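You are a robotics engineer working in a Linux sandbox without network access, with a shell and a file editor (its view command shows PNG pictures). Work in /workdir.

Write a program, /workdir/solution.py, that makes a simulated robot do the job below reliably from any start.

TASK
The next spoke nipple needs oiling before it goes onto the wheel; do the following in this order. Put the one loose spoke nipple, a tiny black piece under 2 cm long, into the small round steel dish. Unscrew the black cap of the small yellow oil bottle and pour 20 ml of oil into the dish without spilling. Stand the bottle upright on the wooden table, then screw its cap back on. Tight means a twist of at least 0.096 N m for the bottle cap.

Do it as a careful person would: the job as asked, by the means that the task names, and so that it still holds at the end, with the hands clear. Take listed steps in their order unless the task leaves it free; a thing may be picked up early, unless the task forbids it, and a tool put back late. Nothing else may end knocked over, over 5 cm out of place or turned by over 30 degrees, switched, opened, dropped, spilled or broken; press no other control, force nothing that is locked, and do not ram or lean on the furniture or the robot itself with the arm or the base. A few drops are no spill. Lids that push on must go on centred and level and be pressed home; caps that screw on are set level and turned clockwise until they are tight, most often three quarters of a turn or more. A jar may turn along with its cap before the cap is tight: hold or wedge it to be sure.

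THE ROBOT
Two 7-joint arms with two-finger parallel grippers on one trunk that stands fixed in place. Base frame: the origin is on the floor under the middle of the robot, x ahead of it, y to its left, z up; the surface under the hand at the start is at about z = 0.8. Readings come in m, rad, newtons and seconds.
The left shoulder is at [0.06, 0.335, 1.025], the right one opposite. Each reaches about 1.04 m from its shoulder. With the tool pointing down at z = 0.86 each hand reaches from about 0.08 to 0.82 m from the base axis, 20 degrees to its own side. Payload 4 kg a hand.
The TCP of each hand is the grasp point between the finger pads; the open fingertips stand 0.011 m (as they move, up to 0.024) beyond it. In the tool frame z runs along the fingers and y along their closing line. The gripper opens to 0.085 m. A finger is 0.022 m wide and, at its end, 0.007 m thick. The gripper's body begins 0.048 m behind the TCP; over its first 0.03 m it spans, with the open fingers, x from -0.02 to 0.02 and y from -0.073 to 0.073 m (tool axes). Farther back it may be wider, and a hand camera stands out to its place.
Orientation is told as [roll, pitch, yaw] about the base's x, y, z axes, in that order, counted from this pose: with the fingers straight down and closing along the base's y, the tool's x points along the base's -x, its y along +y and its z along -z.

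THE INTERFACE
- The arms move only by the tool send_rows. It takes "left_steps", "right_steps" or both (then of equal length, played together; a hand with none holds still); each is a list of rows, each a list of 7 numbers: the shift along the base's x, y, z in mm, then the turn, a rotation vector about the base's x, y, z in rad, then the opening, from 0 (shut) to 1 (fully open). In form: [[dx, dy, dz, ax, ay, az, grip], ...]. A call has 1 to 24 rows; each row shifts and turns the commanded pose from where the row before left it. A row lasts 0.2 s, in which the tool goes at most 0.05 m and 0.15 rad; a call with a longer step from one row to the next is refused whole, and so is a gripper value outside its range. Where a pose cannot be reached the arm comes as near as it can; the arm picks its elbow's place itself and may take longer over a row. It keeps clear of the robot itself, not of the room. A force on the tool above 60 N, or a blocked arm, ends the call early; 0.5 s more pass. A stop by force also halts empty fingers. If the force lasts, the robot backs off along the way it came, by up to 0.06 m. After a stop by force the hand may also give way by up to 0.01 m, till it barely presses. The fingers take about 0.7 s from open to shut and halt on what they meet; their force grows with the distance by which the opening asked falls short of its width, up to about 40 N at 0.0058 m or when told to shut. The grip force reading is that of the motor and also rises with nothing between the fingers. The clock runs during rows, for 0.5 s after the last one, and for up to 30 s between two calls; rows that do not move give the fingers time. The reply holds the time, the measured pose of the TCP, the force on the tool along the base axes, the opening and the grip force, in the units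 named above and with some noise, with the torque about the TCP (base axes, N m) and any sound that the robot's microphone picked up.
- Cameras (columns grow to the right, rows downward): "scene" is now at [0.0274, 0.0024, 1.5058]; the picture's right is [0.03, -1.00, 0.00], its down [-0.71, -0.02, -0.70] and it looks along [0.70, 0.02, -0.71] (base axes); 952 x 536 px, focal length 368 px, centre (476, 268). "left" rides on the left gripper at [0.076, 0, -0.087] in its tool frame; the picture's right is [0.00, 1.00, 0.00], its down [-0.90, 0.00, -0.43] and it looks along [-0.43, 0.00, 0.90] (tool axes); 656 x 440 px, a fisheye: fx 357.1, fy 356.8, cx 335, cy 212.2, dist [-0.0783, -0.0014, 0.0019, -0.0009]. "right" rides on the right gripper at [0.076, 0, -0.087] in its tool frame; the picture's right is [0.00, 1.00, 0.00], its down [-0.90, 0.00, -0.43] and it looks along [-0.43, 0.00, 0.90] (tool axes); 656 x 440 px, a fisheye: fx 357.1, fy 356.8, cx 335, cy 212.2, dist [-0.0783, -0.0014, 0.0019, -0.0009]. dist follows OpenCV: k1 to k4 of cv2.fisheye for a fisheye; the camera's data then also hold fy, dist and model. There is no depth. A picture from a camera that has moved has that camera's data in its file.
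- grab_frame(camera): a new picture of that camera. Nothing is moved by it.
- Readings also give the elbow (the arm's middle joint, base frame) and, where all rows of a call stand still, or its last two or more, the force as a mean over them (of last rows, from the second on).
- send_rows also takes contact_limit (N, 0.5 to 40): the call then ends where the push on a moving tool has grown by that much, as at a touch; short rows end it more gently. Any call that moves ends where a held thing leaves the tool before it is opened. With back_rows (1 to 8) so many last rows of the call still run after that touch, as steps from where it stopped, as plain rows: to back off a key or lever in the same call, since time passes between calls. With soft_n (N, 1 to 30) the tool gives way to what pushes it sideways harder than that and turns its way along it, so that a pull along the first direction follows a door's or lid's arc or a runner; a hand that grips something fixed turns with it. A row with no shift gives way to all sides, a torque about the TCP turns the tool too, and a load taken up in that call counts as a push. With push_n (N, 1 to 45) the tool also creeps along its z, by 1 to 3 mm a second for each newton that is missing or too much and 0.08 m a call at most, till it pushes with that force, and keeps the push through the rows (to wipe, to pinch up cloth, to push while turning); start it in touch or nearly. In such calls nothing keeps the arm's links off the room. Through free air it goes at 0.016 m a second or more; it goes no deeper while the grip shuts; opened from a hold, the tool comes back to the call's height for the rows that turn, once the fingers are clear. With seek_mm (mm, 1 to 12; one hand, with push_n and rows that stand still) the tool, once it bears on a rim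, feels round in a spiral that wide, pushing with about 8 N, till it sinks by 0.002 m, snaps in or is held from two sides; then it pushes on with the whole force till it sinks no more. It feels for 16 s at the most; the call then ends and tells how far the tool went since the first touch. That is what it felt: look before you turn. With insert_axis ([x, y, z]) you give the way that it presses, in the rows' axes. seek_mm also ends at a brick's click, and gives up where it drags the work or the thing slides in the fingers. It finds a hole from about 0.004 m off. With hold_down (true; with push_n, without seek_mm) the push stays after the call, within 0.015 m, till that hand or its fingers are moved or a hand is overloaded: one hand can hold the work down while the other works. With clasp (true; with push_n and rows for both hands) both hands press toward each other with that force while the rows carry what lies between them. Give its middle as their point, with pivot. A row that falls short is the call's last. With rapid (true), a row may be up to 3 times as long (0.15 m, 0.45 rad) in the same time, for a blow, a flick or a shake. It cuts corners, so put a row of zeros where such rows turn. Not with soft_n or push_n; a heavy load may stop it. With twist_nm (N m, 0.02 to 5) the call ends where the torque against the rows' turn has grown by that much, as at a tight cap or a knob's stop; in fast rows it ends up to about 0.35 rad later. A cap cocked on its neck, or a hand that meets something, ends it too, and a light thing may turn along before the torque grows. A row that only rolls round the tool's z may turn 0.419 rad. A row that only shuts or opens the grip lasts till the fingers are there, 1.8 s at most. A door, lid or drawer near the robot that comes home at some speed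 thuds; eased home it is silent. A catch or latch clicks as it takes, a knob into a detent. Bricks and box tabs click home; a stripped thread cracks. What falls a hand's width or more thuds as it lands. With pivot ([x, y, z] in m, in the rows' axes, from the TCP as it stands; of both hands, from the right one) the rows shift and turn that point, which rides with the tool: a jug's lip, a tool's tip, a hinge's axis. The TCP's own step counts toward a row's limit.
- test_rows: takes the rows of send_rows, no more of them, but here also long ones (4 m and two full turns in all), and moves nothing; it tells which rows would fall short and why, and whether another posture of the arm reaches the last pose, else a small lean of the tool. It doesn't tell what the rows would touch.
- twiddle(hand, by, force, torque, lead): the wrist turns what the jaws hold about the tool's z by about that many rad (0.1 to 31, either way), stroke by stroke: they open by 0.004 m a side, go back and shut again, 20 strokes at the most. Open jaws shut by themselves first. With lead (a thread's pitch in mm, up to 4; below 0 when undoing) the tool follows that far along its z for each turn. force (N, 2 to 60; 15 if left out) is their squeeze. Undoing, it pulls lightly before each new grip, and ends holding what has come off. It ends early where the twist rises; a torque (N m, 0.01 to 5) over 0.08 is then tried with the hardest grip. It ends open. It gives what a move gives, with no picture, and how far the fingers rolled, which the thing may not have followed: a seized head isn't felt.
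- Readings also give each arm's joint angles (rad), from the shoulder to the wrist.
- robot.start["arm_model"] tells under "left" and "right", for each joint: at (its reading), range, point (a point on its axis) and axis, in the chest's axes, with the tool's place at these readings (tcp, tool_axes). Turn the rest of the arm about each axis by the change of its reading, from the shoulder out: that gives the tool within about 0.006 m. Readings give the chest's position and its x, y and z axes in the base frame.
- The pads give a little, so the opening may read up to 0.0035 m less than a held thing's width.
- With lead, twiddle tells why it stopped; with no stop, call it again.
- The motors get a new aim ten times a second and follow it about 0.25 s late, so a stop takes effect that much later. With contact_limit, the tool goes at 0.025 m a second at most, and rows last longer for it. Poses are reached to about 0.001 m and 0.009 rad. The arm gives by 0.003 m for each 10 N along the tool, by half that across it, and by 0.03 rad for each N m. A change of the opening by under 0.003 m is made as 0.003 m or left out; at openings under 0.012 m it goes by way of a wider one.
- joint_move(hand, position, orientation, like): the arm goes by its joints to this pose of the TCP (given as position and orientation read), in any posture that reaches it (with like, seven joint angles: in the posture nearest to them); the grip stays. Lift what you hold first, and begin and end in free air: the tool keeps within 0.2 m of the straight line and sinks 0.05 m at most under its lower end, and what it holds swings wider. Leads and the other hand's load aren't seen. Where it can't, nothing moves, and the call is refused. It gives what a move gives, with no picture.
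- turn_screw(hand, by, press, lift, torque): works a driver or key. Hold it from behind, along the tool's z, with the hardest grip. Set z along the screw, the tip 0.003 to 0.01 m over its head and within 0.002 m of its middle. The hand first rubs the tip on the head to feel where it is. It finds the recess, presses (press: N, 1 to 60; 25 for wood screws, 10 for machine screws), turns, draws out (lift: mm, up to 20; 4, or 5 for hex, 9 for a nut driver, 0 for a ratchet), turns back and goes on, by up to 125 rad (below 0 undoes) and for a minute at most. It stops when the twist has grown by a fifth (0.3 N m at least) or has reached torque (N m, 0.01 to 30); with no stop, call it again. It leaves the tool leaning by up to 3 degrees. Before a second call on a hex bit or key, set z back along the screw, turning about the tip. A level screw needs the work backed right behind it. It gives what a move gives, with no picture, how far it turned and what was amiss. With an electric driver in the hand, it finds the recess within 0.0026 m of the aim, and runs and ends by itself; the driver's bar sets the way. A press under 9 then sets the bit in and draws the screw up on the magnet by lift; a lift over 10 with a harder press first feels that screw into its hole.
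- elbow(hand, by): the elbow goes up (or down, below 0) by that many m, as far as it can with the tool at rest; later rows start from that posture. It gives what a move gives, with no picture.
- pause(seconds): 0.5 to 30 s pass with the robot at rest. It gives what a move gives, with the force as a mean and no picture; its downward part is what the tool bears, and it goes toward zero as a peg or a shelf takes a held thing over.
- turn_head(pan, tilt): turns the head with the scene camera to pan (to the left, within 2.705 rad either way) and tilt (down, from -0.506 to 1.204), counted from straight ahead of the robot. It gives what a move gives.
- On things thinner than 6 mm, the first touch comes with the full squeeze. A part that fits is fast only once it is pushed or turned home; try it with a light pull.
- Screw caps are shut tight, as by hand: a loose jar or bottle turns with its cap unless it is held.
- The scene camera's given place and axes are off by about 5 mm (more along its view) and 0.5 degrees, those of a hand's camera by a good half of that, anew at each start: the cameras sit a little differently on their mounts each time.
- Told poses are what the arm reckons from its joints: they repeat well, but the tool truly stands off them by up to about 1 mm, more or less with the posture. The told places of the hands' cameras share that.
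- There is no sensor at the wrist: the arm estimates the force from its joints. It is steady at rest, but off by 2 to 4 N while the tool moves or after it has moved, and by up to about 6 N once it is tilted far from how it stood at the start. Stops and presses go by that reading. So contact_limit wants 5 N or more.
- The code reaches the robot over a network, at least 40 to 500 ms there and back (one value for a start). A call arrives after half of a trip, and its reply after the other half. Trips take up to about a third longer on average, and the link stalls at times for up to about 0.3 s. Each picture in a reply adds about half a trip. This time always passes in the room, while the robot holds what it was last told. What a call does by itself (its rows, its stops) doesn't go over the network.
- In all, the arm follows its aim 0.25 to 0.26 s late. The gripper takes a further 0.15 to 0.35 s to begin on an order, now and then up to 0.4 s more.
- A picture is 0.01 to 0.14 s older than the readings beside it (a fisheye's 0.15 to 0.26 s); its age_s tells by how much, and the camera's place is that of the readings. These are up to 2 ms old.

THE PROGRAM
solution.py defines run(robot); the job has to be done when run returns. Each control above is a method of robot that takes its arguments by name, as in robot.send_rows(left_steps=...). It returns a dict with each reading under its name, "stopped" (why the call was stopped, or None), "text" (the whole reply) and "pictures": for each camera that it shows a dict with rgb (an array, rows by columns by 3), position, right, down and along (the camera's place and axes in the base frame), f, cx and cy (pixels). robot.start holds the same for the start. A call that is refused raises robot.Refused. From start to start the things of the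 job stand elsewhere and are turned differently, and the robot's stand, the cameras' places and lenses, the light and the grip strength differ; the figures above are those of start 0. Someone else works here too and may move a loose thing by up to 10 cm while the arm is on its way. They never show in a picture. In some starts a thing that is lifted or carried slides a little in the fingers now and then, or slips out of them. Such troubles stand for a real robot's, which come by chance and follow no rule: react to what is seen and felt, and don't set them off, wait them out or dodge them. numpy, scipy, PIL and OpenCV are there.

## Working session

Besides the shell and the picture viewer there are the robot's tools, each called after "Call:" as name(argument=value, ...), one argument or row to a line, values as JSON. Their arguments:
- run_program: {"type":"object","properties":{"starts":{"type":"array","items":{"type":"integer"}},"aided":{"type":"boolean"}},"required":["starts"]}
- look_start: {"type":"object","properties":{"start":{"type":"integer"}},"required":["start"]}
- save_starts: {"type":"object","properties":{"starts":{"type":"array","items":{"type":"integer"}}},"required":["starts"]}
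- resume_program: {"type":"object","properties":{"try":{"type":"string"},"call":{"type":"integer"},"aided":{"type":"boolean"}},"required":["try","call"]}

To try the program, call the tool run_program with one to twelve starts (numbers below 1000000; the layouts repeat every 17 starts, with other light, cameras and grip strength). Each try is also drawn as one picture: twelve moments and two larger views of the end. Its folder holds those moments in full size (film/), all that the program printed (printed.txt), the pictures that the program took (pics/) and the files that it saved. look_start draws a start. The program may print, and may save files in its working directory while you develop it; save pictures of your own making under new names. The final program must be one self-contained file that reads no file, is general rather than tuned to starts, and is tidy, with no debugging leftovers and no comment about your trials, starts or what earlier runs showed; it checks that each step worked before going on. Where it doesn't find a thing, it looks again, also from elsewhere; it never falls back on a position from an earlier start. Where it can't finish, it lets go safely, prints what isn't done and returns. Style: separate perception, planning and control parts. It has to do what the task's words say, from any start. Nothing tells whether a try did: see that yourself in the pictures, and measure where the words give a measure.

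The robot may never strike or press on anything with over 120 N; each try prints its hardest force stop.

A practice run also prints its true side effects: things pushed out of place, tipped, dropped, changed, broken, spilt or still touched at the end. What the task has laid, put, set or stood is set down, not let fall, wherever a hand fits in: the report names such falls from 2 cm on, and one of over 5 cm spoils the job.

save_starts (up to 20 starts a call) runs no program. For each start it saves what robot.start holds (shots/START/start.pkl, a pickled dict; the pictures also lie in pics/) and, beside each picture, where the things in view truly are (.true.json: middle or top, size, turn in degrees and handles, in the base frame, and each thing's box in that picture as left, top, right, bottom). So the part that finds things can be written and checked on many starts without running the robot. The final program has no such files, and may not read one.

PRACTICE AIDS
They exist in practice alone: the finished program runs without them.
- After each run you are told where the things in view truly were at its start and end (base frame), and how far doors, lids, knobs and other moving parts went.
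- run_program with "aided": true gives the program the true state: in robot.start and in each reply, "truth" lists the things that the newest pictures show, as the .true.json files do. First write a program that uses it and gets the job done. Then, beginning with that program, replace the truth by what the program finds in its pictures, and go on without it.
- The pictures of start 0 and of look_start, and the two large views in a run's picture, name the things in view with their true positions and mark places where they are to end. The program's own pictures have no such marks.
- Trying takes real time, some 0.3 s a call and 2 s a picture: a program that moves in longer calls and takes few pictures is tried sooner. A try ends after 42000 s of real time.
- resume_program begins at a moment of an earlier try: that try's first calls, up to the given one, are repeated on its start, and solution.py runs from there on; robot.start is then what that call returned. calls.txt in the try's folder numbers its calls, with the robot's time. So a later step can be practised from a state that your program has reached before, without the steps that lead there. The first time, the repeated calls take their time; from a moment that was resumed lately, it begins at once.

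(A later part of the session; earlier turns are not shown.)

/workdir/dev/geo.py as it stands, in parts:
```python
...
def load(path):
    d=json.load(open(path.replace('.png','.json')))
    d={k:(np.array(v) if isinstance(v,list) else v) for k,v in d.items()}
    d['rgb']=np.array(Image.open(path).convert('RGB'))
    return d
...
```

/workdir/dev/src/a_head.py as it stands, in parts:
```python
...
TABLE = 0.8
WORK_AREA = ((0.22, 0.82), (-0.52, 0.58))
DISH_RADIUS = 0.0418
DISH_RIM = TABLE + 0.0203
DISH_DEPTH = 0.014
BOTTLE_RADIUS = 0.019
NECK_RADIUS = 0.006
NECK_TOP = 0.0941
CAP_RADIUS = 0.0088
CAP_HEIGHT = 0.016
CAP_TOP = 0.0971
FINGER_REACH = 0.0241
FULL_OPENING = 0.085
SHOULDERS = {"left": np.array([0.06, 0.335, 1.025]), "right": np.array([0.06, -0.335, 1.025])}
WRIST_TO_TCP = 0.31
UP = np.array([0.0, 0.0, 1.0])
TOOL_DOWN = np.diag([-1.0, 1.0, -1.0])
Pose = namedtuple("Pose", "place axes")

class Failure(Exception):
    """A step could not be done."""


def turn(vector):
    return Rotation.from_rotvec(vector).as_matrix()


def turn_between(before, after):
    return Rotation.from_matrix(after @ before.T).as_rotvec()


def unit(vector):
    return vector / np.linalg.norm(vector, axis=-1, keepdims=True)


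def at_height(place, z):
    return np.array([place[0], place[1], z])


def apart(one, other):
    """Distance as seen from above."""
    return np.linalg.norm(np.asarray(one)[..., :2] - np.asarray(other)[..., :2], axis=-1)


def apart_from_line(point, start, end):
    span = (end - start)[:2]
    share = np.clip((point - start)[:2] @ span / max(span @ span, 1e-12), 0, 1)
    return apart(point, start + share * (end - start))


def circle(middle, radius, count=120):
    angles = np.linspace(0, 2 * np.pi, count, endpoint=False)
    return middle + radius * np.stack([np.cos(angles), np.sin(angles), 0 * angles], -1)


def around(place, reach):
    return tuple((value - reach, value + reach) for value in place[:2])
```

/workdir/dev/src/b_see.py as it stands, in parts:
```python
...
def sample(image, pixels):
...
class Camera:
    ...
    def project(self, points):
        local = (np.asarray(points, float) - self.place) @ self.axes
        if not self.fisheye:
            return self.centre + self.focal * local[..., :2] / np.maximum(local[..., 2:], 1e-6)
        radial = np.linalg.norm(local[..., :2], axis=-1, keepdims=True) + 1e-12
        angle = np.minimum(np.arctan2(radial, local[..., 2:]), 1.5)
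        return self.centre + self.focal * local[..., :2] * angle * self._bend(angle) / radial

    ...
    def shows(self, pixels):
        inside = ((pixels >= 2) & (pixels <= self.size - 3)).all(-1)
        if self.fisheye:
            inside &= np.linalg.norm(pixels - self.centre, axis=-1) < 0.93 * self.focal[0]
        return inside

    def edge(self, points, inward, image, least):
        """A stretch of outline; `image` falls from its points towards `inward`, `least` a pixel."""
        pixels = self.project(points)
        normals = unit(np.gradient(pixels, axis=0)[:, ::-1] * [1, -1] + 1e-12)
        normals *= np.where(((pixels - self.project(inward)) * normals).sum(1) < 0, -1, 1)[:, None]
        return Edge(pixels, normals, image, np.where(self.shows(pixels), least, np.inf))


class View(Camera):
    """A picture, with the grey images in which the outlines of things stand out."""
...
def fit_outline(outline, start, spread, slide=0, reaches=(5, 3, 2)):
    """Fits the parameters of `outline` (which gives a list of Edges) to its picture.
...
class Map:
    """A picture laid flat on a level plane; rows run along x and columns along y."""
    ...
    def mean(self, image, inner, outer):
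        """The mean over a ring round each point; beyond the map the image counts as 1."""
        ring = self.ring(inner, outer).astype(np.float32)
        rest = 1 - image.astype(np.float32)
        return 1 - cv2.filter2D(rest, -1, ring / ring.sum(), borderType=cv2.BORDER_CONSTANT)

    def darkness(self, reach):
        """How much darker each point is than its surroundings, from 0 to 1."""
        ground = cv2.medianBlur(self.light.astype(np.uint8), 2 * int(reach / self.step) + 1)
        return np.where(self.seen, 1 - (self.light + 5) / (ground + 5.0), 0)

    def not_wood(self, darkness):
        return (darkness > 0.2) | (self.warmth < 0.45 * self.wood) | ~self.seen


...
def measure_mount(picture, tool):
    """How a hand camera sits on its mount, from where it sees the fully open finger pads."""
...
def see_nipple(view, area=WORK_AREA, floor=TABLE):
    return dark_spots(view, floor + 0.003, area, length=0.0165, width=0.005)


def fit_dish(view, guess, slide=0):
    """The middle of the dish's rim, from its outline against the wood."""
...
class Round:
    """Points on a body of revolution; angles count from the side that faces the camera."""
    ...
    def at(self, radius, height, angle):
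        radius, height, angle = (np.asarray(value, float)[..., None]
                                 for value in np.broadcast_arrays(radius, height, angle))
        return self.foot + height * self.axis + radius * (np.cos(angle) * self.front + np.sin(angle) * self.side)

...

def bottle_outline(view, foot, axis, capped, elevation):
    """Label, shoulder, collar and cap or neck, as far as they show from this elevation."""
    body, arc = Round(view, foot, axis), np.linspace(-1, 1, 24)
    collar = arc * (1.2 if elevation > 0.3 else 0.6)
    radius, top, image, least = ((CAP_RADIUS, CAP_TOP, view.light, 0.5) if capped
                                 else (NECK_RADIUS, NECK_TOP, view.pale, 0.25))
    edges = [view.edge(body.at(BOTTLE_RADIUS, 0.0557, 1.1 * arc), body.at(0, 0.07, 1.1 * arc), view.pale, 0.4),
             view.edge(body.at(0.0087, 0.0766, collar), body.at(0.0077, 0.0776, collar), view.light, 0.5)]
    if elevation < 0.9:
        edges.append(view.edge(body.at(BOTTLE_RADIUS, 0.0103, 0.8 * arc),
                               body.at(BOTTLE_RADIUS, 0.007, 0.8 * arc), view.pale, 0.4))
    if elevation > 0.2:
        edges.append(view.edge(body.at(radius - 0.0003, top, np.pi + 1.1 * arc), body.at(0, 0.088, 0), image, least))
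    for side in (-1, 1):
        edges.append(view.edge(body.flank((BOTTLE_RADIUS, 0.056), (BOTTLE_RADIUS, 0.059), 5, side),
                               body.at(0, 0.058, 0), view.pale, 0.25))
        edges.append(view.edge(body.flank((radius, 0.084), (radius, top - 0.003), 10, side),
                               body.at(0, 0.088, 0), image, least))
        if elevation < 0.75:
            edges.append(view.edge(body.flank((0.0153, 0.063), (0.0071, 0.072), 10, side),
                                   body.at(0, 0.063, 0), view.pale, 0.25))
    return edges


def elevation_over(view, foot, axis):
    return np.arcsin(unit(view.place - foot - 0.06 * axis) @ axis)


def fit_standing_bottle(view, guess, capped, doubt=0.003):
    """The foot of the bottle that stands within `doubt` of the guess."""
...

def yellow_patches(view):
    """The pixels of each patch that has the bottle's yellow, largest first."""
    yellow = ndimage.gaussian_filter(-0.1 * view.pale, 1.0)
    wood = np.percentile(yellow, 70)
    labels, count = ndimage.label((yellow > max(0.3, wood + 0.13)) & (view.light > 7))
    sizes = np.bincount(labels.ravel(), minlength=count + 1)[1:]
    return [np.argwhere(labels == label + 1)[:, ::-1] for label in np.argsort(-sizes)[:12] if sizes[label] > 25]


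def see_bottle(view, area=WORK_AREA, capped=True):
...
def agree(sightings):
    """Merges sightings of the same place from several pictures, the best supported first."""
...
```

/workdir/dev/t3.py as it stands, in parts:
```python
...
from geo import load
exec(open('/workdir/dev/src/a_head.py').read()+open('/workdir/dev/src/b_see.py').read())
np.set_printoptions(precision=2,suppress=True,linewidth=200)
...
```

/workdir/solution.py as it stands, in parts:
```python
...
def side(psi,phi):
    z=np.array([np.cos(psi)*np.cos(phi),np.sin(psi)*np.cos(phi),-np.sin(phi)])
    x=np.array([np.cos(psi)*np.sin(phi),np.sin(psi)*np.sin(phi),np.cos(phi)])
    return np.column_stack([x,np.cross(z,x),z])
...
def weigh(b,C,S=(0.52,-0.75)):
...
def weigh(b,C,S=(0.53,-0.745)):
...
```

View /tmp/a.png

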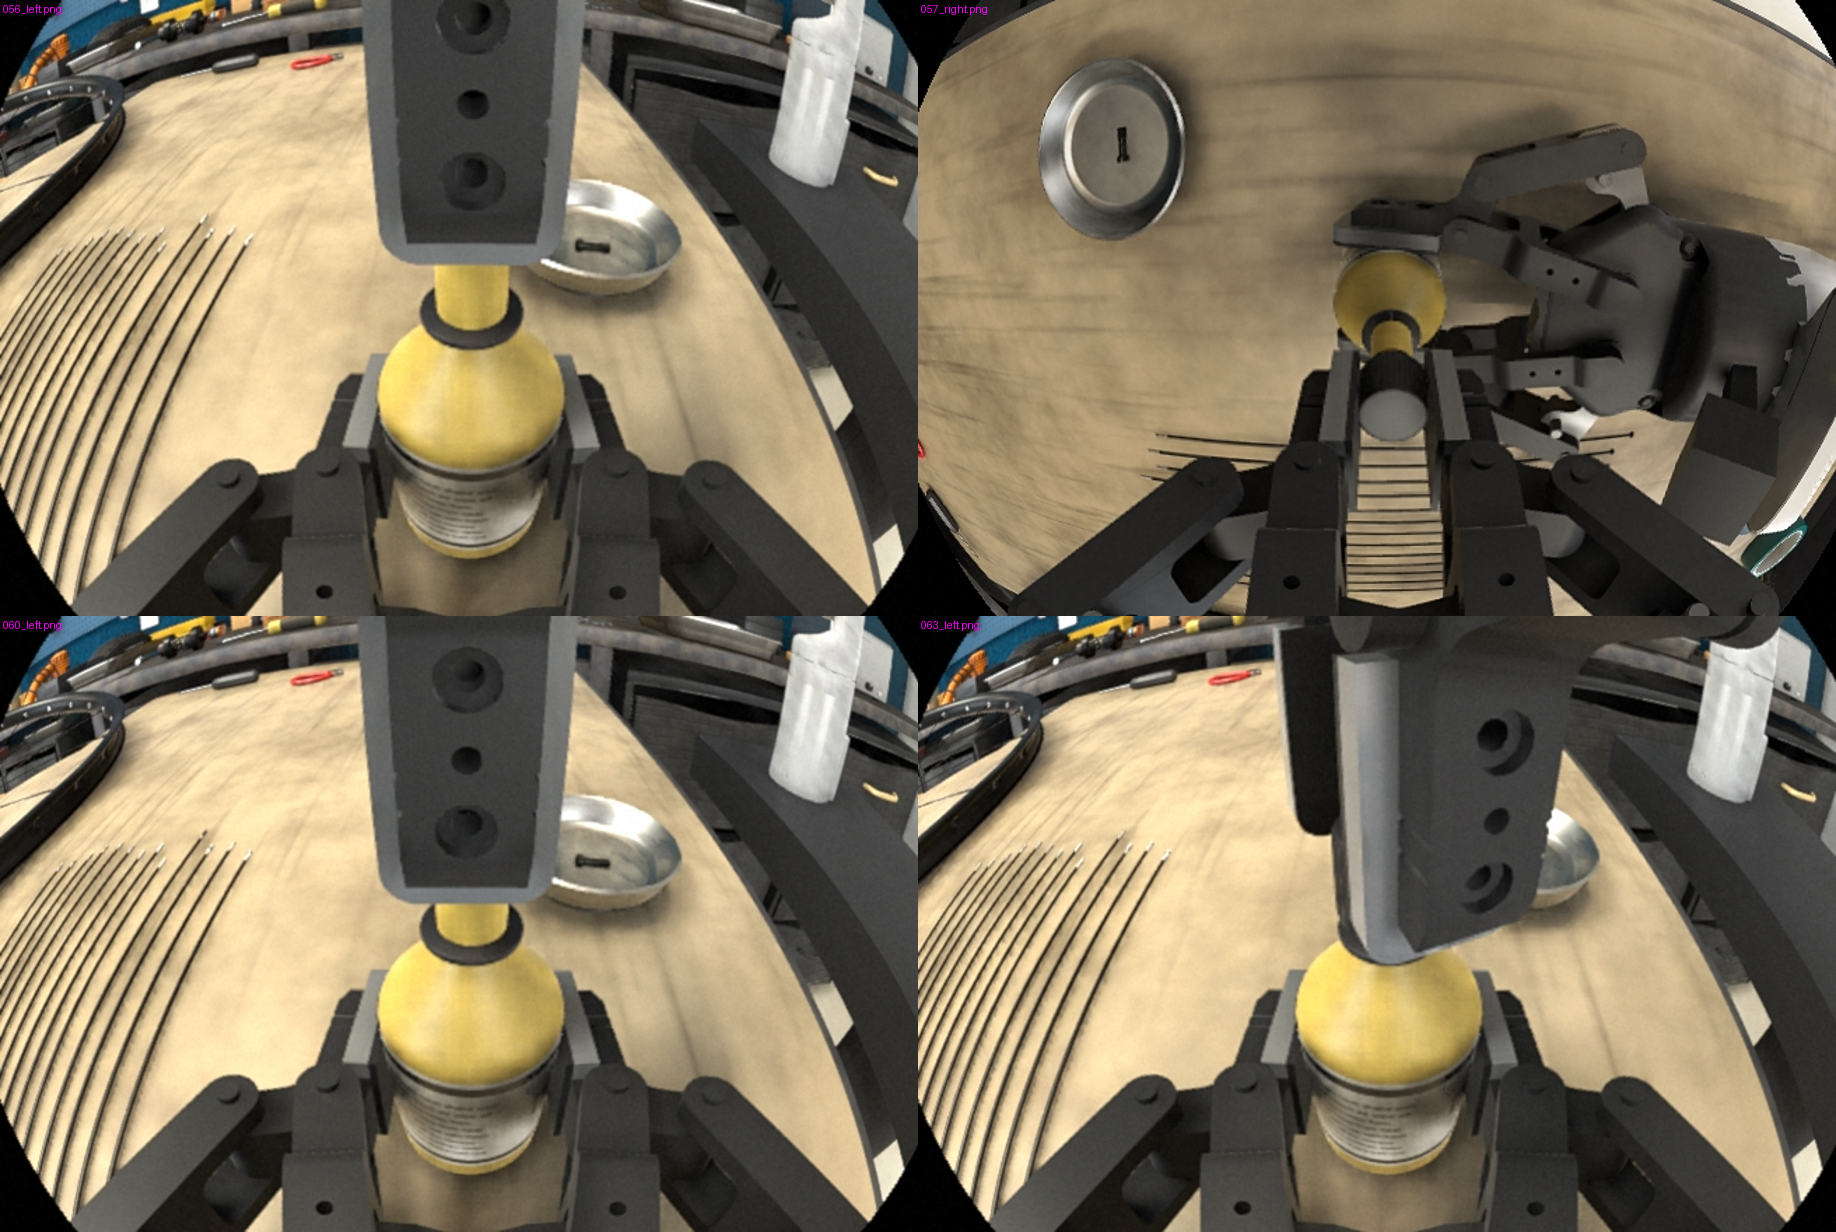

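```bash
cd /workdir/dev/src && python3 - <<'E'
s=open('b_see.py').read()
s=s.replace('''def bottle_outline(view, foot, axis, capped, elevation):''','''def bottle_outline(view, foot, axis, capped, elevation, cap_top=CAP_TOP):''')
s=s.replace("((CAP_RADIUS, CAP_TOP, view.light, 0.5) if capped","((CAP_RADIUS, cap_top, view.light, 0.5) if capped")
s=s.replace('''def yellow_patches(view):''','''def measure_cap_top(view, foot):
    """How high the cap's top is over the foot of the standing bottle."""
    elevation = elevation_over(view, foot, UP)
    fits = [fit_outline(lambda p: bottle_outline(view, p[:3], UP, True, elevation, p[3]),
                        [*foot, CAP_TOP + lift], [0.003, 0.003, 0.0004, 0.003])
            for lift in (0.0, 0.002, 0.004, 0.007, 0.010)]
    return max(fits, key=lambda fit: fit[1])[0][3]


def fit_held(outline, tool, held, pivot, spread, slide):
    """Follows a round thing that may have slid or swung between the pads; `held` is in tool axes."""
    middle = held.foot + pivot * held.axis

    def changed(change):
        axis = turn([0, *change[3:]]) @ held.axis
        return Held(middle + change[:3] - pivot * axis, axis)

    fits = [fit_outline(lambda change: outline(*changed(change).in_base(tool)), [0, 0, 0, swing, 0], spread, slide)
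            for swing in (0.0, -0.15, 0.15)]
    change, share = max(fits, key=lambda fit: fit[1] - 0.2 * abs(fit[0][3]))
    return changed(change), share


def fit_held_bottle(view, tool, held, capped):
    elevation = elevation_over(view, *held.in_base(tool))
    return fit_held(lambda foot, axis: bottle_outline(view, foot, axis, capped, elevation),
                    tool, held, 0.042, [0.004, 0.001, 0.004, 0.1, 0.02], slide=24)


def fit_held_cap(view, tool, held):
    def outline(foot, axis):
        cap, arc = Round(view, foot, axis), np.linspace(-0.9, 0.9, 20)
        return [view.edge(cap.at(CAP_RADIUS, 0, arc), cap.at(0, 0.008, 0), view.light, 0.5),
                view.edge(cap.at(CAP_RADIUS, CAP_HEIGHT, arc), cap.at(CAP_RADIUS, 0, arc), view.light, 0.3),
                view.edge(cap.at(CAP_RADIUS, CAP_HEIGHT, np.pi + arc), cap.at(0, 0.008, 0), view.warm, 0.12)]

    return fit_held(outline, tool, held, CAP_HEIGHT / 2, [0.001, 0.0005, 0.003, 0.1, 0.01], slide=12)


def yellow_patches(view):''')
s+='''def bare_wood(view):
    """Places on the table, 1 cm apart, with nothing but wood around them."""
    flat = Map(view, TABLE, 0.002)
    free = flat.mean(flat.not_wood(flat.darkness(0.015)), 0, 0.04) < 0.01
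    return flat.points[::5, ::5][free[::5, ::5]]


# ======================================================================================
# Perception: the oil in the dish
# ======================================================================================

def wall_radius(depth):
    return 0.0395 - 0.75 * depth


def millilitres(depth):
    """What the dish holds when the oil stands this far under its rim."""
    upper, lower = wall_radius(depth), wall_radius(DISH_DEPTH)
    return 1e6 * np.pi * (DISH_DEPTH - depth) * (upper ** 2 + upper * lower + lower ** 2) / 3


class Gauge:
    """Reads how much oil the dish holds from how its yellow has changed since it was empty."""

    DEPTHS = np.arange(0.001, DISH_DEPTH, 0.0001)
    WALL = np.array([circle(-depth * UP, wall_radius(depth), 180) for depth in DEPTHS])
    FLOOR = np.array([circle(-DISH_DEPTH * UP, 0.026 * np.sqrt(share), 60) for share in np.linspace(0.03, 1, 16)])
    OILY = 0.12

    def __init__(self, view, rim):
        self.dry_wall = self.tint(view, rim + self.WALL)
        self.dry_floor = self.tint(view, rim + self.FLOOR)

    @staticmethod
    def tint(view, points):
        rgb = sample(view.rgb, view.project(points))
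        return (rgb[..., 1] - rgb[..., 2]) / (rgb[..., 1] + 10)

    @staticmethod
    def clear(view, points, balls):
        """Which points are in the picture and not behind one of the (middle, radius) balls."""
        clear = view.shows(view.project(points))
        for middle, radius in balls:
            clear &= np.linalg.norm(np.cross(unit(points - view.place), middle - view.place), axis=-1) > radius
        return clear

    def read(self, view, rim, balls):
        floor = (self.tint(view, rim + self.FLOOR) - self.dry_floor)[self.clear(view, rim + self.FLOOR, balls)]
        covered = np.mean(floor > self.OILY)
        self.info = (covered, np.median(floor), 0) #DBG
        if covered < 0.85:
            return covered * millilitres(self.DEPTHS[-1] - 0.001)
        ends = view.project(rim + self.WALL[[0, -1]])
        spans = np.linalg.norm(ends[1] - ends[0], axis=-1)
        usable = self.clear(view, rim + self.WALL[30::20], balls).all(0) & (spans > 0.55 * spans.max())
        profile = np.median((self.tint(view, rim + self.WALL) - self.dry_wall)[:, usable], axis=1)
        profile = np.minimum.accumulate((profile - np.median(profile[5:20]))[::-1])[::-1]
        depth = np.interp(self.OILY, profile, self.DEPTHS)
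        self.info = (covered, np.median(floor), depth * 1000, usable.sum()) #DBG
        return millilitres(min(depth, self.DEPTHS[-1] - 0.001) - 0.0005)


'''
open('b_see.py','w').write(s)
s=open('a_head.py').read()
s=s.replace('''class Failure(Exception):
    """A step could not be done."""
''','''class Held(namedtuple("Held", "foot axis")):
    """Foot and axis of a round thing in the fingers, in the tool's axes."""

    @classmethod
    def standing(cls, foot, tool):
        return cls((foot - tool.place) @ tool.axes, UP @ tool.axes)

    def in_base(self, tool):
        return tool.place + tool.axes @ self.foot, tool.axes @ self.axis


class Setback(Exception):
    """Something did not go as planned; the step may be tried again."""
''')
open('a_head.py','w').write(s)
E
cat > c_plan.py <<'E'
# ======================================================================================
# Planning
# ======================================================================================

SIDE_LEAN = np.radians(75)
SIDE_GRIP_HEIGHT = TABLE + 0.042
CLEAR_HEIGHT = TABLE + 0.16
PARKED = {"left": np.array([0.42, 0.42, 1.08]), "right": np.array([0.42, -0.33, 1.08])}
LOOKOUTS = {"left": ((0.45, 0.30), (0.40, 0.10), (0.60, 0.20), (0.36, 0.42)),
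            "right": ((0.45, -0.20), (0.40, 0.0), (0.60, -0.10), (0.42, -0.36))}


def facing(yaw, lean=0.0):
    """Tool axes: fingers down, turned by `yaw`, then leaning towards the camera's side."""
    return turn(yaw * UP) @ turn([0, lean, 0]) @ TOOL_DOWN


def wrist_reach(hand, pose):
    return np.linalg.norm(pose.place - WRIST_TO_TCP * pose.axes[:, 2] - SHOULDERS[hand])


def greatest_yaw(place):
    """How far to the left the right wrist can turn over this place."""
    outward = place - SHOULDERS["right"]
    return np.arctan2(outward[1], outward[0]) + 0.05


def from_above(place, yaw=0.0, hand="right"):
    """Fingers down at a place, leaning outward only as far as the arm's length demands."""
    if hand == "right":
        yaw = min(yaw, greatest_yaw(place))
    hinge = np.cross(unit(at_height(place - SHOULDERS[hand], 0)), UP)
    for lean in np.arange(0, 0.8, 0.04):
        pose = Pose(place, turn(lean * hinge) @ facing(yaw))
        if wrist_reach(hand, pose) < 0.70:
            break
    return pose


def tips_at(place, yaw=0.0):
    """The pose from above that puts the nearly shut fingertips of the right hand at a place."""
    axes = from_above(place + FINGER_REACH * UP, yaw).axes
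    return Pose(place - FINGER_REACH * axes[:, 2], axes)


def raised(pose, by):
    return Pose(pose.place + by * UP, pose.axes)


def pinch_yaw(thing, dish):
    """A yaw at which the fingers close across a lying thing and miss the dish."""
    limit = greatest_yaw(thing.place)
    yaws = [limit - (limit - thing.heading - slant) % np.pi for slant in (0, 0.4, -0.4, 0.8, -0.8, np.pi / 2)]

    def room(yaw):
        tips = [thing.place + facing(yaw) @ [x, y, 0] for x in (-0.011, 0.011) for y in (-0.022, 0.022)]
        return min(apart(tips, dish).min() - DISH_RADIUS, 0.003)

    return max(yaws, key=room)


def from_the_side(foot, yaw, back=0.0, up=0.0):
    """The left hand round the bottle that stands at `foot`, or `back` from there along its fingers."""
    axes = facing(yaw, SIDE_LEAN)
    return Pose(at_height(foot, SIDE_GRIP_HEIGHT + up) - (0.004 + back) * axes[:, 2], axes)


def side_yaw(foot, dish=None):
    """The yaw from which the left hand gets at a place with most ease, and how awkward it is."""
    def awkwardness(yaw):
        behind = from_the_side(foot, yaw, back=0.08)
        near, far = wrist_reach("left", from_the_side(foot, yaw)), wrist_reach("left", behind)
        cost = (yaw - np.pi / 2) ** 2 + (max(0.36 - near, 0) / 0.06) ** 2 + (max(far - 0.66, 0) / 0.04) ** 2
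        if dish is not None:
            cost += (max(0.10 - apart_from_line(dish, foot, from_the_side(foot, yaw, back=0.17).place), 0) / 0.06) ** 2
        return cost

    yaw = min(np.radians(np.arange(45, 151, 5)), key=awkwardness)
    return yaw, awkwardness(yaw)


def work_spot(bottle, dish, free, keep_off):
    """Where both hands can work on the bottle: where it stands, else on bare wood near the dish."""
    def suits(place, margin):
        return ((apart(place, SHOULDERS["right"]) < 0.63 - margin)
                & np.all([apart(place, thing) > 0.10 + 2 * margin for thing in keep_off], axis=0))

    if suits(bottle, 0.0):
        return bottle
    free = free[suits(free, 0.015)]
    if not len(free):
        raise Setback("there is no free place for the bottle")
    way = apart(free, bottle) + 0.5 * apart(free, dish)
    nearest = np.argsort(way)[:300:4]
    return free[min(nearest, key=lambda i: way[i] + 0.2 * side_yaw(free[i], dish)[1])]


def upright(held, axes, foot):
    """The pose near `axes` in which a held thing stands level with its foot at a place."""
    axes = turn(np.cross(axes @ held.axis, UP)) @ axes
    axes = turn(np.cross(axes @ held.axis, UP)) @ axes
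    return Pose(foot - axes @ held.foot, axes)


def past_the_dish(start, end, dish):
    """Places to go through from start to end, so that nothing is carried over the dish."""
    if apart_from_line(dish, start, end) > 0.07 or min(apart(start, dish), apart(end, dish)) < 0.08:
        return [end]
    aside = unit(np.cross(at_height(end - start, 0), UP))
    ways = [at_height(dish + side * 0.09 * aside, end[2]) for side in (-1, 1)]
    return [max(ways, key=lambda way: -abs(way[0] - 0.47)), end]


class Pouring:
    """Poses of the left hand that tip the bottle about its lip, with the lip over the dish."""

    LIP_HEIGHT = TABLE + 0.058
    FINGERS = np.array([[x, y, z] for x in (-0.011, 0.011) for y in (-0.034, 0.034) for z in (-0.02, 0.022)])

    def __init__(self, dish):
        self.dish = dish
        self.yaw = side_yaw(dish + [-0.04, 0, 0])[0]
        self.axes = turn((self.yaw - np.pi / 2) * UP)
        self.lookout = from_above(at_height(dish, TABLE + 0.075) + self.axes @ [0.046, -0.10, 0], self.yaw - np.pi / 2)

    def pose(self, held, roll):
        axes = facing(self.yaw, SIDE_LEAN) @ turn([0, 0, -roll])
        foot, axis = axes @ held.foot, axes @ held.axis
        lip = foot + NECK_TOP * axis - NECK_RADIUS * np.sin(roll) * np.cross(axis, unit(np.cross(UP, axis) + 1e-9))
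        belly = min(foot[2], foot[2] + 0.059 * axis[2]) - BOTTLE_RADIUS * np.linalg.norm(axis[:2])
        lowest = min(belly, (self.FINGERS @ axes.T)[:, 2].min())
        height = max(self.LIP_HEIGHT, DISH_RIM + 0.009 + lip[2] - lowest)
        return Pose(at_height(self.dish, height) + self.axes @ [-0.006, 0, 0] - lip, axes)


def bottle_and_fingers(tool, held):
    """Balls (middle, radius) that enclose the held bottle and the fingers round it."""
    foot, axis = held.in_base(tool)
    sections = ((0.015, 0.025), (0.035, 0.023), (0.055, 0.022), (0.068, 0.014), (0.077, 0.011), (0.089, 0.010))
    return ([(foot + height * axis, radius) for height, radius in sections]
            + [(tool.place + tool.axes @ [0, y, z], 0.018) for y in (-0.027, 0.027) for z in (0.012, -0.01, -0.03)])


E
cat > d_ctl.py <<'E'
# ======================================================================================
# Control
# ======================================================================================

ROW_TIME = 0.2
ROWS_A_CALL = 24


def eased_rows(shift, twist, speed, rate):
    """Steps (mm, rad) that add up to a move and begin and end gently."""
    rows = max(np.linalg.norm(shift) / speed, np.linalg.norm(twist) / rate) / ROW_TIME
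    count = 1
    while True:
        weights = np.minimum(np.minimum(np.arange(count) + 1, count - np.arange(count)) / 3, 1)
        if weights.sum() >= rows:
            return np.outer(weights / weights.sum(), [*(1000 * shift), *twist])
        count += 1


class Rig:
    """The robot and its newest readings."""

    def __init__(self, robot):
        self.robot = robot
        self.readings = dict(robot.start)

    def call(self, control, **arguments):
        try:
            reply = getattr(self.robot, control)(**arguments)
        except self.robot.Refused as refusal:
            raise Setback(f"{control} was refused: {refusal}") from refusal
        self.readings.update(reply)
        dbg_call(self, control, arguments, reply) #DBG
        return reply

    def picture(self, camera):
        return self.call("grab_frame", camera=camera)["pictures"][camera]


class Hand:
    """One arm with its gripper and its camera."""

    def __init__(self, rig, name):
        self.rig, self.name = rig, name
        self.opening = 1.0
        self.mount, self.mount_score = np.zeros(6), 0.0

    def reading(self, what):
        return self.rig.readings[f"{self.name}_{what}"]

    @property
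    def pose(self):
        axes = Rotation.from_euler("xyz", self.reading("orientation")).as_matrix() @ TOOL_DOWN
        return Pose(np.array(self.reading("position")), axes)

    @property
    def holding(self):
        return self.opening == 0 and self.reading("grip_width") > 0.0025

    def view(self, picture):
        """A picture of this hand's camera; with the fingers open it also refines the camera's mount."""
        if self.mount_score < 0.95 and self.reading("grip_width") > FULL_OPENING - 0.0005:
            mount, score = measure_mount(picture, self.pose)
            if score > self.mount_score:
                self.mount, self.mount_score = mount, score
                dbg("mount", self.name, mount * 1000, score) #DBG
        return View(picture, self.mount)

    def look(self):
        return self.view(self.rig.picture(self.name))

    def send(self, steps, **options):
        rows = [[*map(float, step), self.opening] for step in steps]
        return self.rig.call("send_rows", **{f"{self.name}_steps": rows}, **options)

    def twist_to(self, before, after):
        """The turn between two orientations, the long way round where the wrist's stop is in the short one."""
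        twist = turn_between(before, after)
        roll = twist @ before[:, 2] * (1 if self.name == "left" else -1)
        if abs(roll) > 1.8 and abs(self.reading("joint angles")[6] + roll) > 4.0:
            return twist - 2 * np.pi * unit(twist)
        return twist

    def move(self, *poses, speed=0.2, rate=0.7, opening=None):
        """Goes through the poses in straight lines."""
        self.opening = self.opening if opening is None else opening
        steps = [eased_rows(after.place - before.place, self.twist_to(before.axes, after.axes), speed, rate)
                 for before, after in zip((self.pose,) + poses, poses)]
        steps = np.concatenate(steps)
        for first in range(0, len(steps), ROWS_A_CALL):
            stopped = self.send(steps[first:first + ROWS_A_CALL])["stopped"]
            if stopped:
                raise Setback(f"the {self.name} hand was {stopped}")
        if np.linalg.norm(self.pose.place - poses[-1].place) > 0.012:
            raise Setback(f"the {self.name} hand fell short of its place")

    def settle(self, pose):
        """Goes to a pose nearby and takes out what is left of the error."""
        for _ in range(3):
            self.move(pose, speed=0.06, rate=0.4)
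            if np.linalg.norm(self.pose.place - pose.place) < 0.0006:
                return

    def rise(self, height=CLEAR_HEIGHT, **options):
        """Goes straight up to a height, unless it is there already."""
        if self.pose.place[2] < height - 0.005:
            self.move(raised(self.pose, height - self.pose.place[2]), **options)

    def feel_down(self, lowest, expected):
        """Lowers the TCP till it touches, at about the expected height or under it; tells whether it did."""
        for _ in range(3):
            way = self.pose.place[2] - lowest
            count = int(np.clip(way / 0.002, 1, ROWS_A_CALL))
            if not self.send([[0, 0, -1000 * way / count, 0, 0, 0]] * count, contact_limit=5.5)["stopped"]:
                return False
            if self.pose.place[2] < expected + 0.003:
                break
        return True

    def grip(self, opening):
        """Opens or shuts the fingers and gives their width."""
        self.opening = opening
        self.send([[0] * 6])
        return self.reading("grip_width")

    def twiddle(self, by, **options):
        """Turns what lies between the fingers; gives how far they rolled and why they stopped."""
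        text = self.rig.call("twiddle", hand=self.name, by=by, **options)["text"]
        told = dict(line.split(": ", 1) for line in text.splitlines() if ": " in line)
        why = told.get("stopped", "")
        self.opening = 0.0 if "still held" in why else min(self.reading("grip_width") / FULL_OPENING, 1.0)
        return float(told.get("fingers rolled", 0)), why


E
cat > e_job.py <<'E'
# ======================================================================================
# The job
# ======================================================================================

OIL_WANTED = 20.0
TIGHTENING = 0.2
THREAD_PITCH = 2.5
DRY_ROLL = np.radians(50)
GREATEST_ROLL = np.radians(150)


class Job:
    """The steps of the job. Each begins from what the hands hold and see, so it can be tried again."""

    def __init__(self, robot):
        self.rig = Rig(robot)
        self.left, self.right = Hand(self.rig, "left"), Hand(self.rig, "right")
        pictures = robot.start["pictures"]
        self.views = [hand.view(pictures[hand.name]) for hand in (self.left, self.right)]
        self.free = np.concatenate([bare_wood(view) for view in self.views])
        self.views.append(View(pictures["scene"]))
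        self.places = {}
        self.capped = True
        self.bottle = self.cap = None
        self.spot = self.seated_cap_top = None
        self.gauge, self.oil, self.first_flow = None, 0.0, None

    # ---------------------------------------------------------------- finding things

    def see(self, thing, view, area=WORK_AREA):
        if thing == "bottle":
            return see_bottle(view, area, self.capped)
        return {"nipple": see_nipple, "dish": see_dish}[thing](view, area)

    def likely_places(self, thing, hand):
        """Where a thing was last seen, then where it shows in new pictures from one lookout after another."""
        if thing in self.places:
            yield self.places[thing]
        for lookout in (None,) + LOOKOUTS[hand.name]:
            if lookout:
                hand.rise()
                hand.move(from_above(at_height(lookout, 1.10), hand=hand.name))
                self.views = [hand.look(), View(self.rig.picture("scene"))]
            elif thing in self.places:
                self.views = [self.left.look(), self.right.look(), View(self.rig.picture("scene"))]
            for sighting in agree([s for view in self.views for s in self.see(thing, view)])[:2]:
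                if sighting.score > 0.35:
                    yield sighting.place

    def roughly(self, thing, hand):
        """The best known place of a thing."""
        for place in self.likely_places(thing, hand):
            self.places[thing] = place
            return place
        raise Setback(f"the {thing} is nowhere to be seen")

    def locate(self, thing, hand, go_near):
        """Takes the hand to each likely place of a thing till its camera shows the thing clearly."""
        for place in self.likely_places(thing, hand):
            go_near(place)
            sighting = self.sight(thing, hand.look(), place)
            if sighting:
                return sighting
        raise Setback(f"the {thing} is nowhere to be seen")

    def sight(self, thing, view, near, reach=0.16):
        """Notes and gives a clear sighting of a thing near a place, or None."""
        sightings = self.see(thing, view, around(near, reach))
        dbg("sight", thing, [(s.place.round(4).tolist(), round(s.score, 2)) for s in sightings[:2]], truth(self.rig, thing)) #DBG
        if not sightings or sightings[0].score < {"nipple": 0.3, "dish": 0.4, "bottle": 0.55}[thing]:
            return None
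        self.places[thing] = sightings[0].place
        return sightings[0]

    def park(self, hand):
        hand.rise()
        hand.move(from_above(PARKED[hand.name], hand=hand.name))

    def fly(self, pose, **options):
        """Takes the right hand to a pose, over the bottle if that stands near the way."""
        start = self.right.pose
        height = max(start.place[2], pose.place[2])
        if apart_from_line(self.places["bottle"], start.place, pose.place) < 0.12:
            height = max(height, CLEAR_HEIGHT)
        over = [raised(end, height - end.place[2]) for end in (start, pose) if end.place[2] < height - 0.005]
        self.right.move(*over, pose, **options)

    # ---------------------------------------------------------------- the nipple

    def put_nipple_in_dish(self):
        nipple, dish = self.roughly("nipple", self.right), self.roughly("dish", self.right)
        if min(apart([nipple, dish], self.roughly("bottle", self.left))) < 0.10:
            self.park(self.right)
            self.bring_bottle_to_work_spot(keep_off=(nipple, dish))
            self.let_go_of_bottle()
        if apart(self.left.pose.place, PARKED["left"]) > 0.02:
            self.park(self.left)
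        if not self.right.holding and not self.nipple_lies_in_dish(fresh=False):
            self.pick_up_nipple()
        if self.right.holding:
            self.lay_nipple_in_dish()
            if not self.nipple_lies_in_dish(fresh=True):
                raise Setback("the nipple is not in the dish")

    def pick_up_nipple(self):
        hand = self.right
        nipple = self.locate("nipple", hand, lambda place: self.fly(from_above(at_height(place, CLEAR_HEIGHT))))
        for height in (0.05, 0.018):
            yaw = pinch_yaw(nipple, self.places["dish"])
            self.fly(tips_at(at_height(nipple.place, TABLE + height), yaw), opening=0.28)
            before, nipple = nipple, self.sight("nipple", hand.look(), nipple.place, reach=0.05)
            if not nipple or apart(before.place, nipple.place) > 0.01:
                raise Setback("the nipple is no longer where it was")
        grasp = tips_at(at_height(nipple.place, TABLE), yaw)
        hand.settle(raised(grasp, 0.008))
        if not hand.feel_down(grasp.place[2] - 0.006, grasp.place[2]):
            raise Setback("the fingers did not meet the table")
        hand.move(raised(hand.pose, 0.001))
        if not 0.0025 < hand.grip(0.0) < 0.018:
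            hand.grip(0.28)
            raise Setback("the fingers missed the nipple")
        hand.rise(TABLE + 0.066, speed=0.1)

    def over_dish(self, place):
        self.fly(tips_at(at_height(place, DISH_RIM + 0.022)), speed=0.15)

    def lay_nipple_in_dish(self):
        hand = self.right
        dish = self.locate("dish", hand, self.over_dish).place
        if apart(hand.pose.place + FINGER_REACH * hand.pose.axes[:, 2], dish) > 0.008:
            dish = self.locate("dish", hand, self.over_dish).place
        if not hand.holding:
            raise Setback("the nipple has slipped out")
        floor = tips_at(dish - 0.012 * UP)
        hand.move(raised(floor, 0.006), speed=0.08)
        if not hand.feel_down(floor.place[2] - 0.012, floor.place[2]):
            raise Setback("the fingers did not meet the dish's floor")
        hand.move(raised(hand.pose, 0.001))
        hand.grip(0.25)
        hand.rise(TABLE + 0.085, speed=0.1, opening=0.25)
        self.places["nipple"] = dish

    def nipple_lies_in_dish(self, fresh):
        if apart(self.places["nipple"], self.places["dish"]) > DISH_RADIUS and not fresh:
            return False
        self.right.move(self.right.pose, opening=1.0)
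        self.fly(from_above(at_height(self.places["dish"], TABLE + 0.085) + [0.02, 0, 0]))
        view = self.right.look()
        dish = self.sight("dish", view, self.places["dish"])
        if not dish:
            raise Setback("the dish is no longer where it was")
        sightings = see_nipple(view, around(dish.place, 0.06), DISH_RIM - DISH_DEPTH + 0.002)
        dbg("in dish", [(s.place.round(4).tolist(), round(s.score, 2)) for s in sightings[:3]], truth(self.rig, "nipple")) #DBG
        return any(apart(s.place, dish.place) < 0.033 and s.score > 0.1 for s in sightings)

    # ---------------------------------------------------------------- the bottle

    def back_off_left(self):
        """Takes the open left hand back along its fingers and up."""
        hand = self.left
        if hand.pose.place[2] < SIDE_GRIP_HEIGHT + 0.04:
            hand.move(Pose(hand.pose.place - 0.07 * hand.pose.axes[:, 2], hand.pose.axes), speed=0.12, opening=1.0)
        hand.rise()

    def let_go_of_bottle(self):
        self.left.grip(1.0)
        self.bottle = None
        self.back_off_left()

    def take_bottle(self):
        hand, dish = self.left, self.places["dish"]

        def go_near(place):
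            self.back_off_left()
            hand.move(from_the_side(place, side_yaw(place, dish)[0], back=0.12, up=0.08), opening=1.0)

        bottle = self.locate("bottle", hand, go_near)
        yaw = side_yaw(bottle.place, dish)[0]
        hand.move(from_the_side(bottle.place, yaw, back=0.12, up=0.08), from_the_side(bottle.place, yaw, back=0.06))
        before, bottle = bottle, self.sight("bottle", hand.look(), bottle.place)
        if not bottle or apart(before.place, bottle.place) > 0.015:
            raise Setback("the bottle is no longer where it was")
        hand.move(from_the_side(bottle.place, yaw), speed=0.1)
        self.close_on_bottle(yaw)

    def close_on_bottle(self, yaw):
        """With the open fingers round the standing bottle: centres them on it and shuts them."""
        hand = self.left
        bottle = fit_standing_bottle(hand.look(), self.places["bottle"], self.capped, doubt=0.006)
        dbg("close on", bottle, truth(self.rig, "bottle")) #DBG
        if bottle.score < 0.5:
            raise Setback("the bottle is not between the fingers")
        grasp = from_the_side(bottle.place, yaw)
        if np.linalg.norm(grasp.place - hand.pose.place) > 0.0012:
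            hand.settle(grasp)
        if abs(hand.grip(0.0) - 2 * BOTTLE_RADIUS) > 0.005:
            hand.grip(1.0)
            raise Setback("the fingers missed the bottle")
        view = hand.look()
        self.places["bottle"] = foot = fit_standing_bottle(view, bottle.place, self.capped).place
        self.bottle = Held.standing(foot, hand.pose)
        if self.capped and self.seated_cap_top is None:
            self.seated_cap_top = measure_cap_top(view, foot)
            dbg("seated", self.seated_cap_top) #DBG

    def check_bottle(self):
        """Measures anew how the bottle sits in the left hand."""
        if not self.left.holding:
            raise Setback("the bottle has slipped out")
        held, score = fit_held_bottle(self.left.look(), self.left.pose, self.bottle, self.capped)
        dbg("held bottle", held.foot * 1000, held.axis, round(score, 2), truth_held(self.rig, self.left.pose, "bottle")) #DBG
        if score > 0.45:
            self.bottle = held

    def stand_bottle_at(self, spot):
        """Carries the bottle to a spot, sets it down, lets it stand free and takes hold of it again."""
        hand = self.left
        yaw = side_yaw(spot, self.places["dish"])[0]
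        axes = facing(yaw, SIDE_LEAN)
        hand.move(upright(self.bottle, axes, at_height(spot, TABLE + 0.035)), speed=0.15, rate=0.5)
        self.check_bottle()
        down = upright(self.bottle, axes, at_height(spot, TABLE))
        hand.move(raised(down, 0.006), speed=0.1)
        if not hand.feel_down(down.place[2] - 0.012, down.place[2]):
            raise Setback("the bottle did not meet the table")
        self.places["bottle"], self.bottle = spot, None
        hand.grip(0.8)
        self.close_on_bottle(yaw)

    def bring_bottle_to_work_spot(self, keep_off):
        if not self.left.holding:
            self.take_bottle()
        foot = self.bottle.in_base(self.left.pose)[0]
        self.spot = at_height(work_spot(foot, self.places["dish"], self.free, keep_off), TABLE)
        dbg("spot", self.spot) #DBG
        if np.linalg.norm(self.spot - foot) > 0.003:
            self.left.rise(SIDE_GRIP_HEIGHT + 0.035, speed=0.1)
            self.stand_bottle_at(self.spot)

    def stand_bottle(self):
        if not self.left.holding:
            self.take_bottle()
        elif self.bottle.in_base(self.left.pose)[0][2] > TABLE + 0.002:
            self.stand_bottle_at(self.spot)

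    # ---------------------------------------------------------------- the cap

    def over_neck(self, height):
        return from_above(at_height(self.places["bottle"], TABLE + height))

    def sight_neck(self):
        """The bottle's foot as the right hand's camera sees it."""
        bottle = fit_standing_bottle(self.right.look(), self.places["bottle"], self.capped, doubt=0.004)
        dbg("neck", bottle, "left says", self.places["bottle"], truth(self.rig, "bottle")) #DBG
        return bottle.place if bottle.score > 0.45 else self.places["bottle"]

    def around_cap(self):
        """Puts the open right fingers round the cap on the bottle."""
        hand = self.right
        hand.rise()
        hand.move(self.over_neck(0.17), self.over_neck(0.14), opening=0.42)
        hand.settle(from_above(at_height(self.sight_neck(), TABLE + CAP_TOP + 0.009)))

    def unscrew_cap(self):
        hand = self.right
        if not self.left.holding and apart(hand.pose.place, PARKED["right"]) > 0.02:
            self.park(hand)
        self.bring_bottle_to_work_spot(keep_off=(self.places["dish"],))
        dbg_hook(self, "before") #DBG
        self.around_cap()
        self.twist_cap_off()

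    def twist_cap_off(self):
        hand = self.right
        for _ in range(3):
            hand.twiddle(-12, force=30, torque=0.6, lead=-THREAD_PITCH)
            if hand.holding:
                break
        else:
            raise Setback("the cap has not come off")
        self.cap = Held.standing(hand.pose.place - (CAP_HEIGHT + 0.009) * UP, hand.pose)
        hand.rise(speed=0.08)
        self.capped = False
        view, foot = self.left.look(), self.places["bottle"]
        if fit_standing_bottle(view, foot, False).score < fit_standing_bottle(view, foot, True).score:
            self.capped = True
            raise Setback("the cap is still on the bottle")

    def check_cap(self, view):
        """Measures anew how the cap sits in the right hand."""
        if not self.right.holding:
            raise Setback("the cap has slipped out")
        held, score = fit_held_cap(view, self.right.pose, self.cap)
        dbg("held cap", held.foot * 1000, held.axis, round(score, 2), truth_held(self.rig, self.right.pose, "cap")) #DBG
        if score > 0.5:
            self.cap = held

    def carry_cap(self, pose):
        hand = self.right
        hand.rise()
        *through, _ = past_the_dish(hand.pose.place, pose.place, self.places["dish"])
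        hand.move(*(from_above(place) for place in through), pose)

    def set_cap_on_neck(self):
        hand = self.right
        self.check_cap(hand.look())
        self.carry_cap(self.over_neck(0.17))
        axes = self.over_neck(0.12).axes
        hand.move(upright(self.cap, axes, self.places["bottle"] + (NECK_TOP + 0.012) * UP))
        on_rim = upright(self.cap, axes, at_height(self.sight_neck(), TABLE + NECK_TOP))
        hand.settle(raised(on_rim, 0.003))
        dbg("above", truth(self.rig, "cap", True), truth(self.rig, "bottle")) #DBG
        rim = on_rim.place[2]
        hand.feel_down(rim - 0.014, rim)
        dbg("sunk", rim - hand.pose.place[2], truth(self.rig, "cap", True)) #DBG
        if hand.pose.place[2] > rim - 0.004:
            hand.send([[0] * 6] * 2, push_n=8, seek_mm=4)
            dbg("sought", rim - hand.pose.place[2], truth(self.rig, "cap", True)) #DBG
        if hand.pose.place[2] > rim - 0.004:
            raise Setback("the cap does not go over the neck")
        self.capped = True

    def screw_cap_on(self):
        hand = self.right
        if not self.left.holding:
            self.take_bottle()
        if self.capped:
            self.around_cap()
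        else:
            self.set_cap_on_neck()
        for _ in range(5):
            rolled, why = hand.twiddle(12, force=20, torque=TIGHTENING, lead=THREAD_PITCH)
            if rolled < 0.25 and "twist" in why:
                break
        else:
            raise Setback("the cap does not get tight")
        hand.grip(0.42)
        hand.rise()
        proud = measure_cap_top(self.left.look(), self.places["bottle"]) - self.seated_cap_top
        dbg("proud", proud, truth(self.rig, "cap")) #DBG
        if proud > 0.0015:
            self.around_cap()
            self.twist_cap_off()
            raise Setback("the cap has stuck before it was home")

    # ---------------------------------------------------------------- the oil

    def stand_by(self, plan):
        """A pose of the right hand over its lookout that leaves the left hand all the room it needs."""
        place = at_height(plan.lookout.place, CLEAR_HEIGHT + 0.02)
        place[1] = min(place[1], self.spot[1] - 0.14)
        return from_above(place, plan.yaw - np.pi / 2)

    def pour_oil(self):
        left, right = self.left, self.right
        if not left.holding:
            self.take_bottle()
        dish = self.locate("dish", right, lambda place: self.carry_cap(self.stand_by(Pouring(place)))).place
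        plan = Pouring(dish)
        self.carry_cap(self.stand_by(plan))
        left.rise(SIDE_GRIP_HEIGHT + 0.04, speed=0.1)
        left.move(raised(plan.pose(self.bottle, np.radians(20)), 0.008), speed=0.12, rate=0.4)
        self.check_bottle()
        right.move(raised(plan.lookout, CLEAR_HEIGHT + 0.02 - plan.lookout.place[2]), plan.lookout)
        view = right.look()
        self.check_cap(view)
        plan.dish = self.watch_dish(view)
        self.gauge = self.gauge or Gauge(view, plan.dish)
        try:
            self.meter_oil(plan)
        finally:
            if left.holding:
                self.tip(plan, np.radians(20), rate=0.7)
            right.move(raised(right.pose, CLEAR_HEIGHT + 0.02 - right.pose.place[2]), self.stand_by(plan))

    def watch_dish(self, view):
        dish = fit_dish(view, self.places["dish"], slide=9)
        if dish.score < 0.4:
            raise Setback("the dish is no longer where it was")
        self.places["dish"] = dish.place
        return dish.place

    def tip(self, plan, roll, rate):
        """Rolls the bottle about its lip, to this angle from upright."""
        now = -turn_between(facing(plan.yaw, SIDE_LEAN), self.left.pose.axes) @ self.left.pose.axes[:, 2]
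        count = int(abs(roll - now) / (rate * ROW_TIME)) + 1
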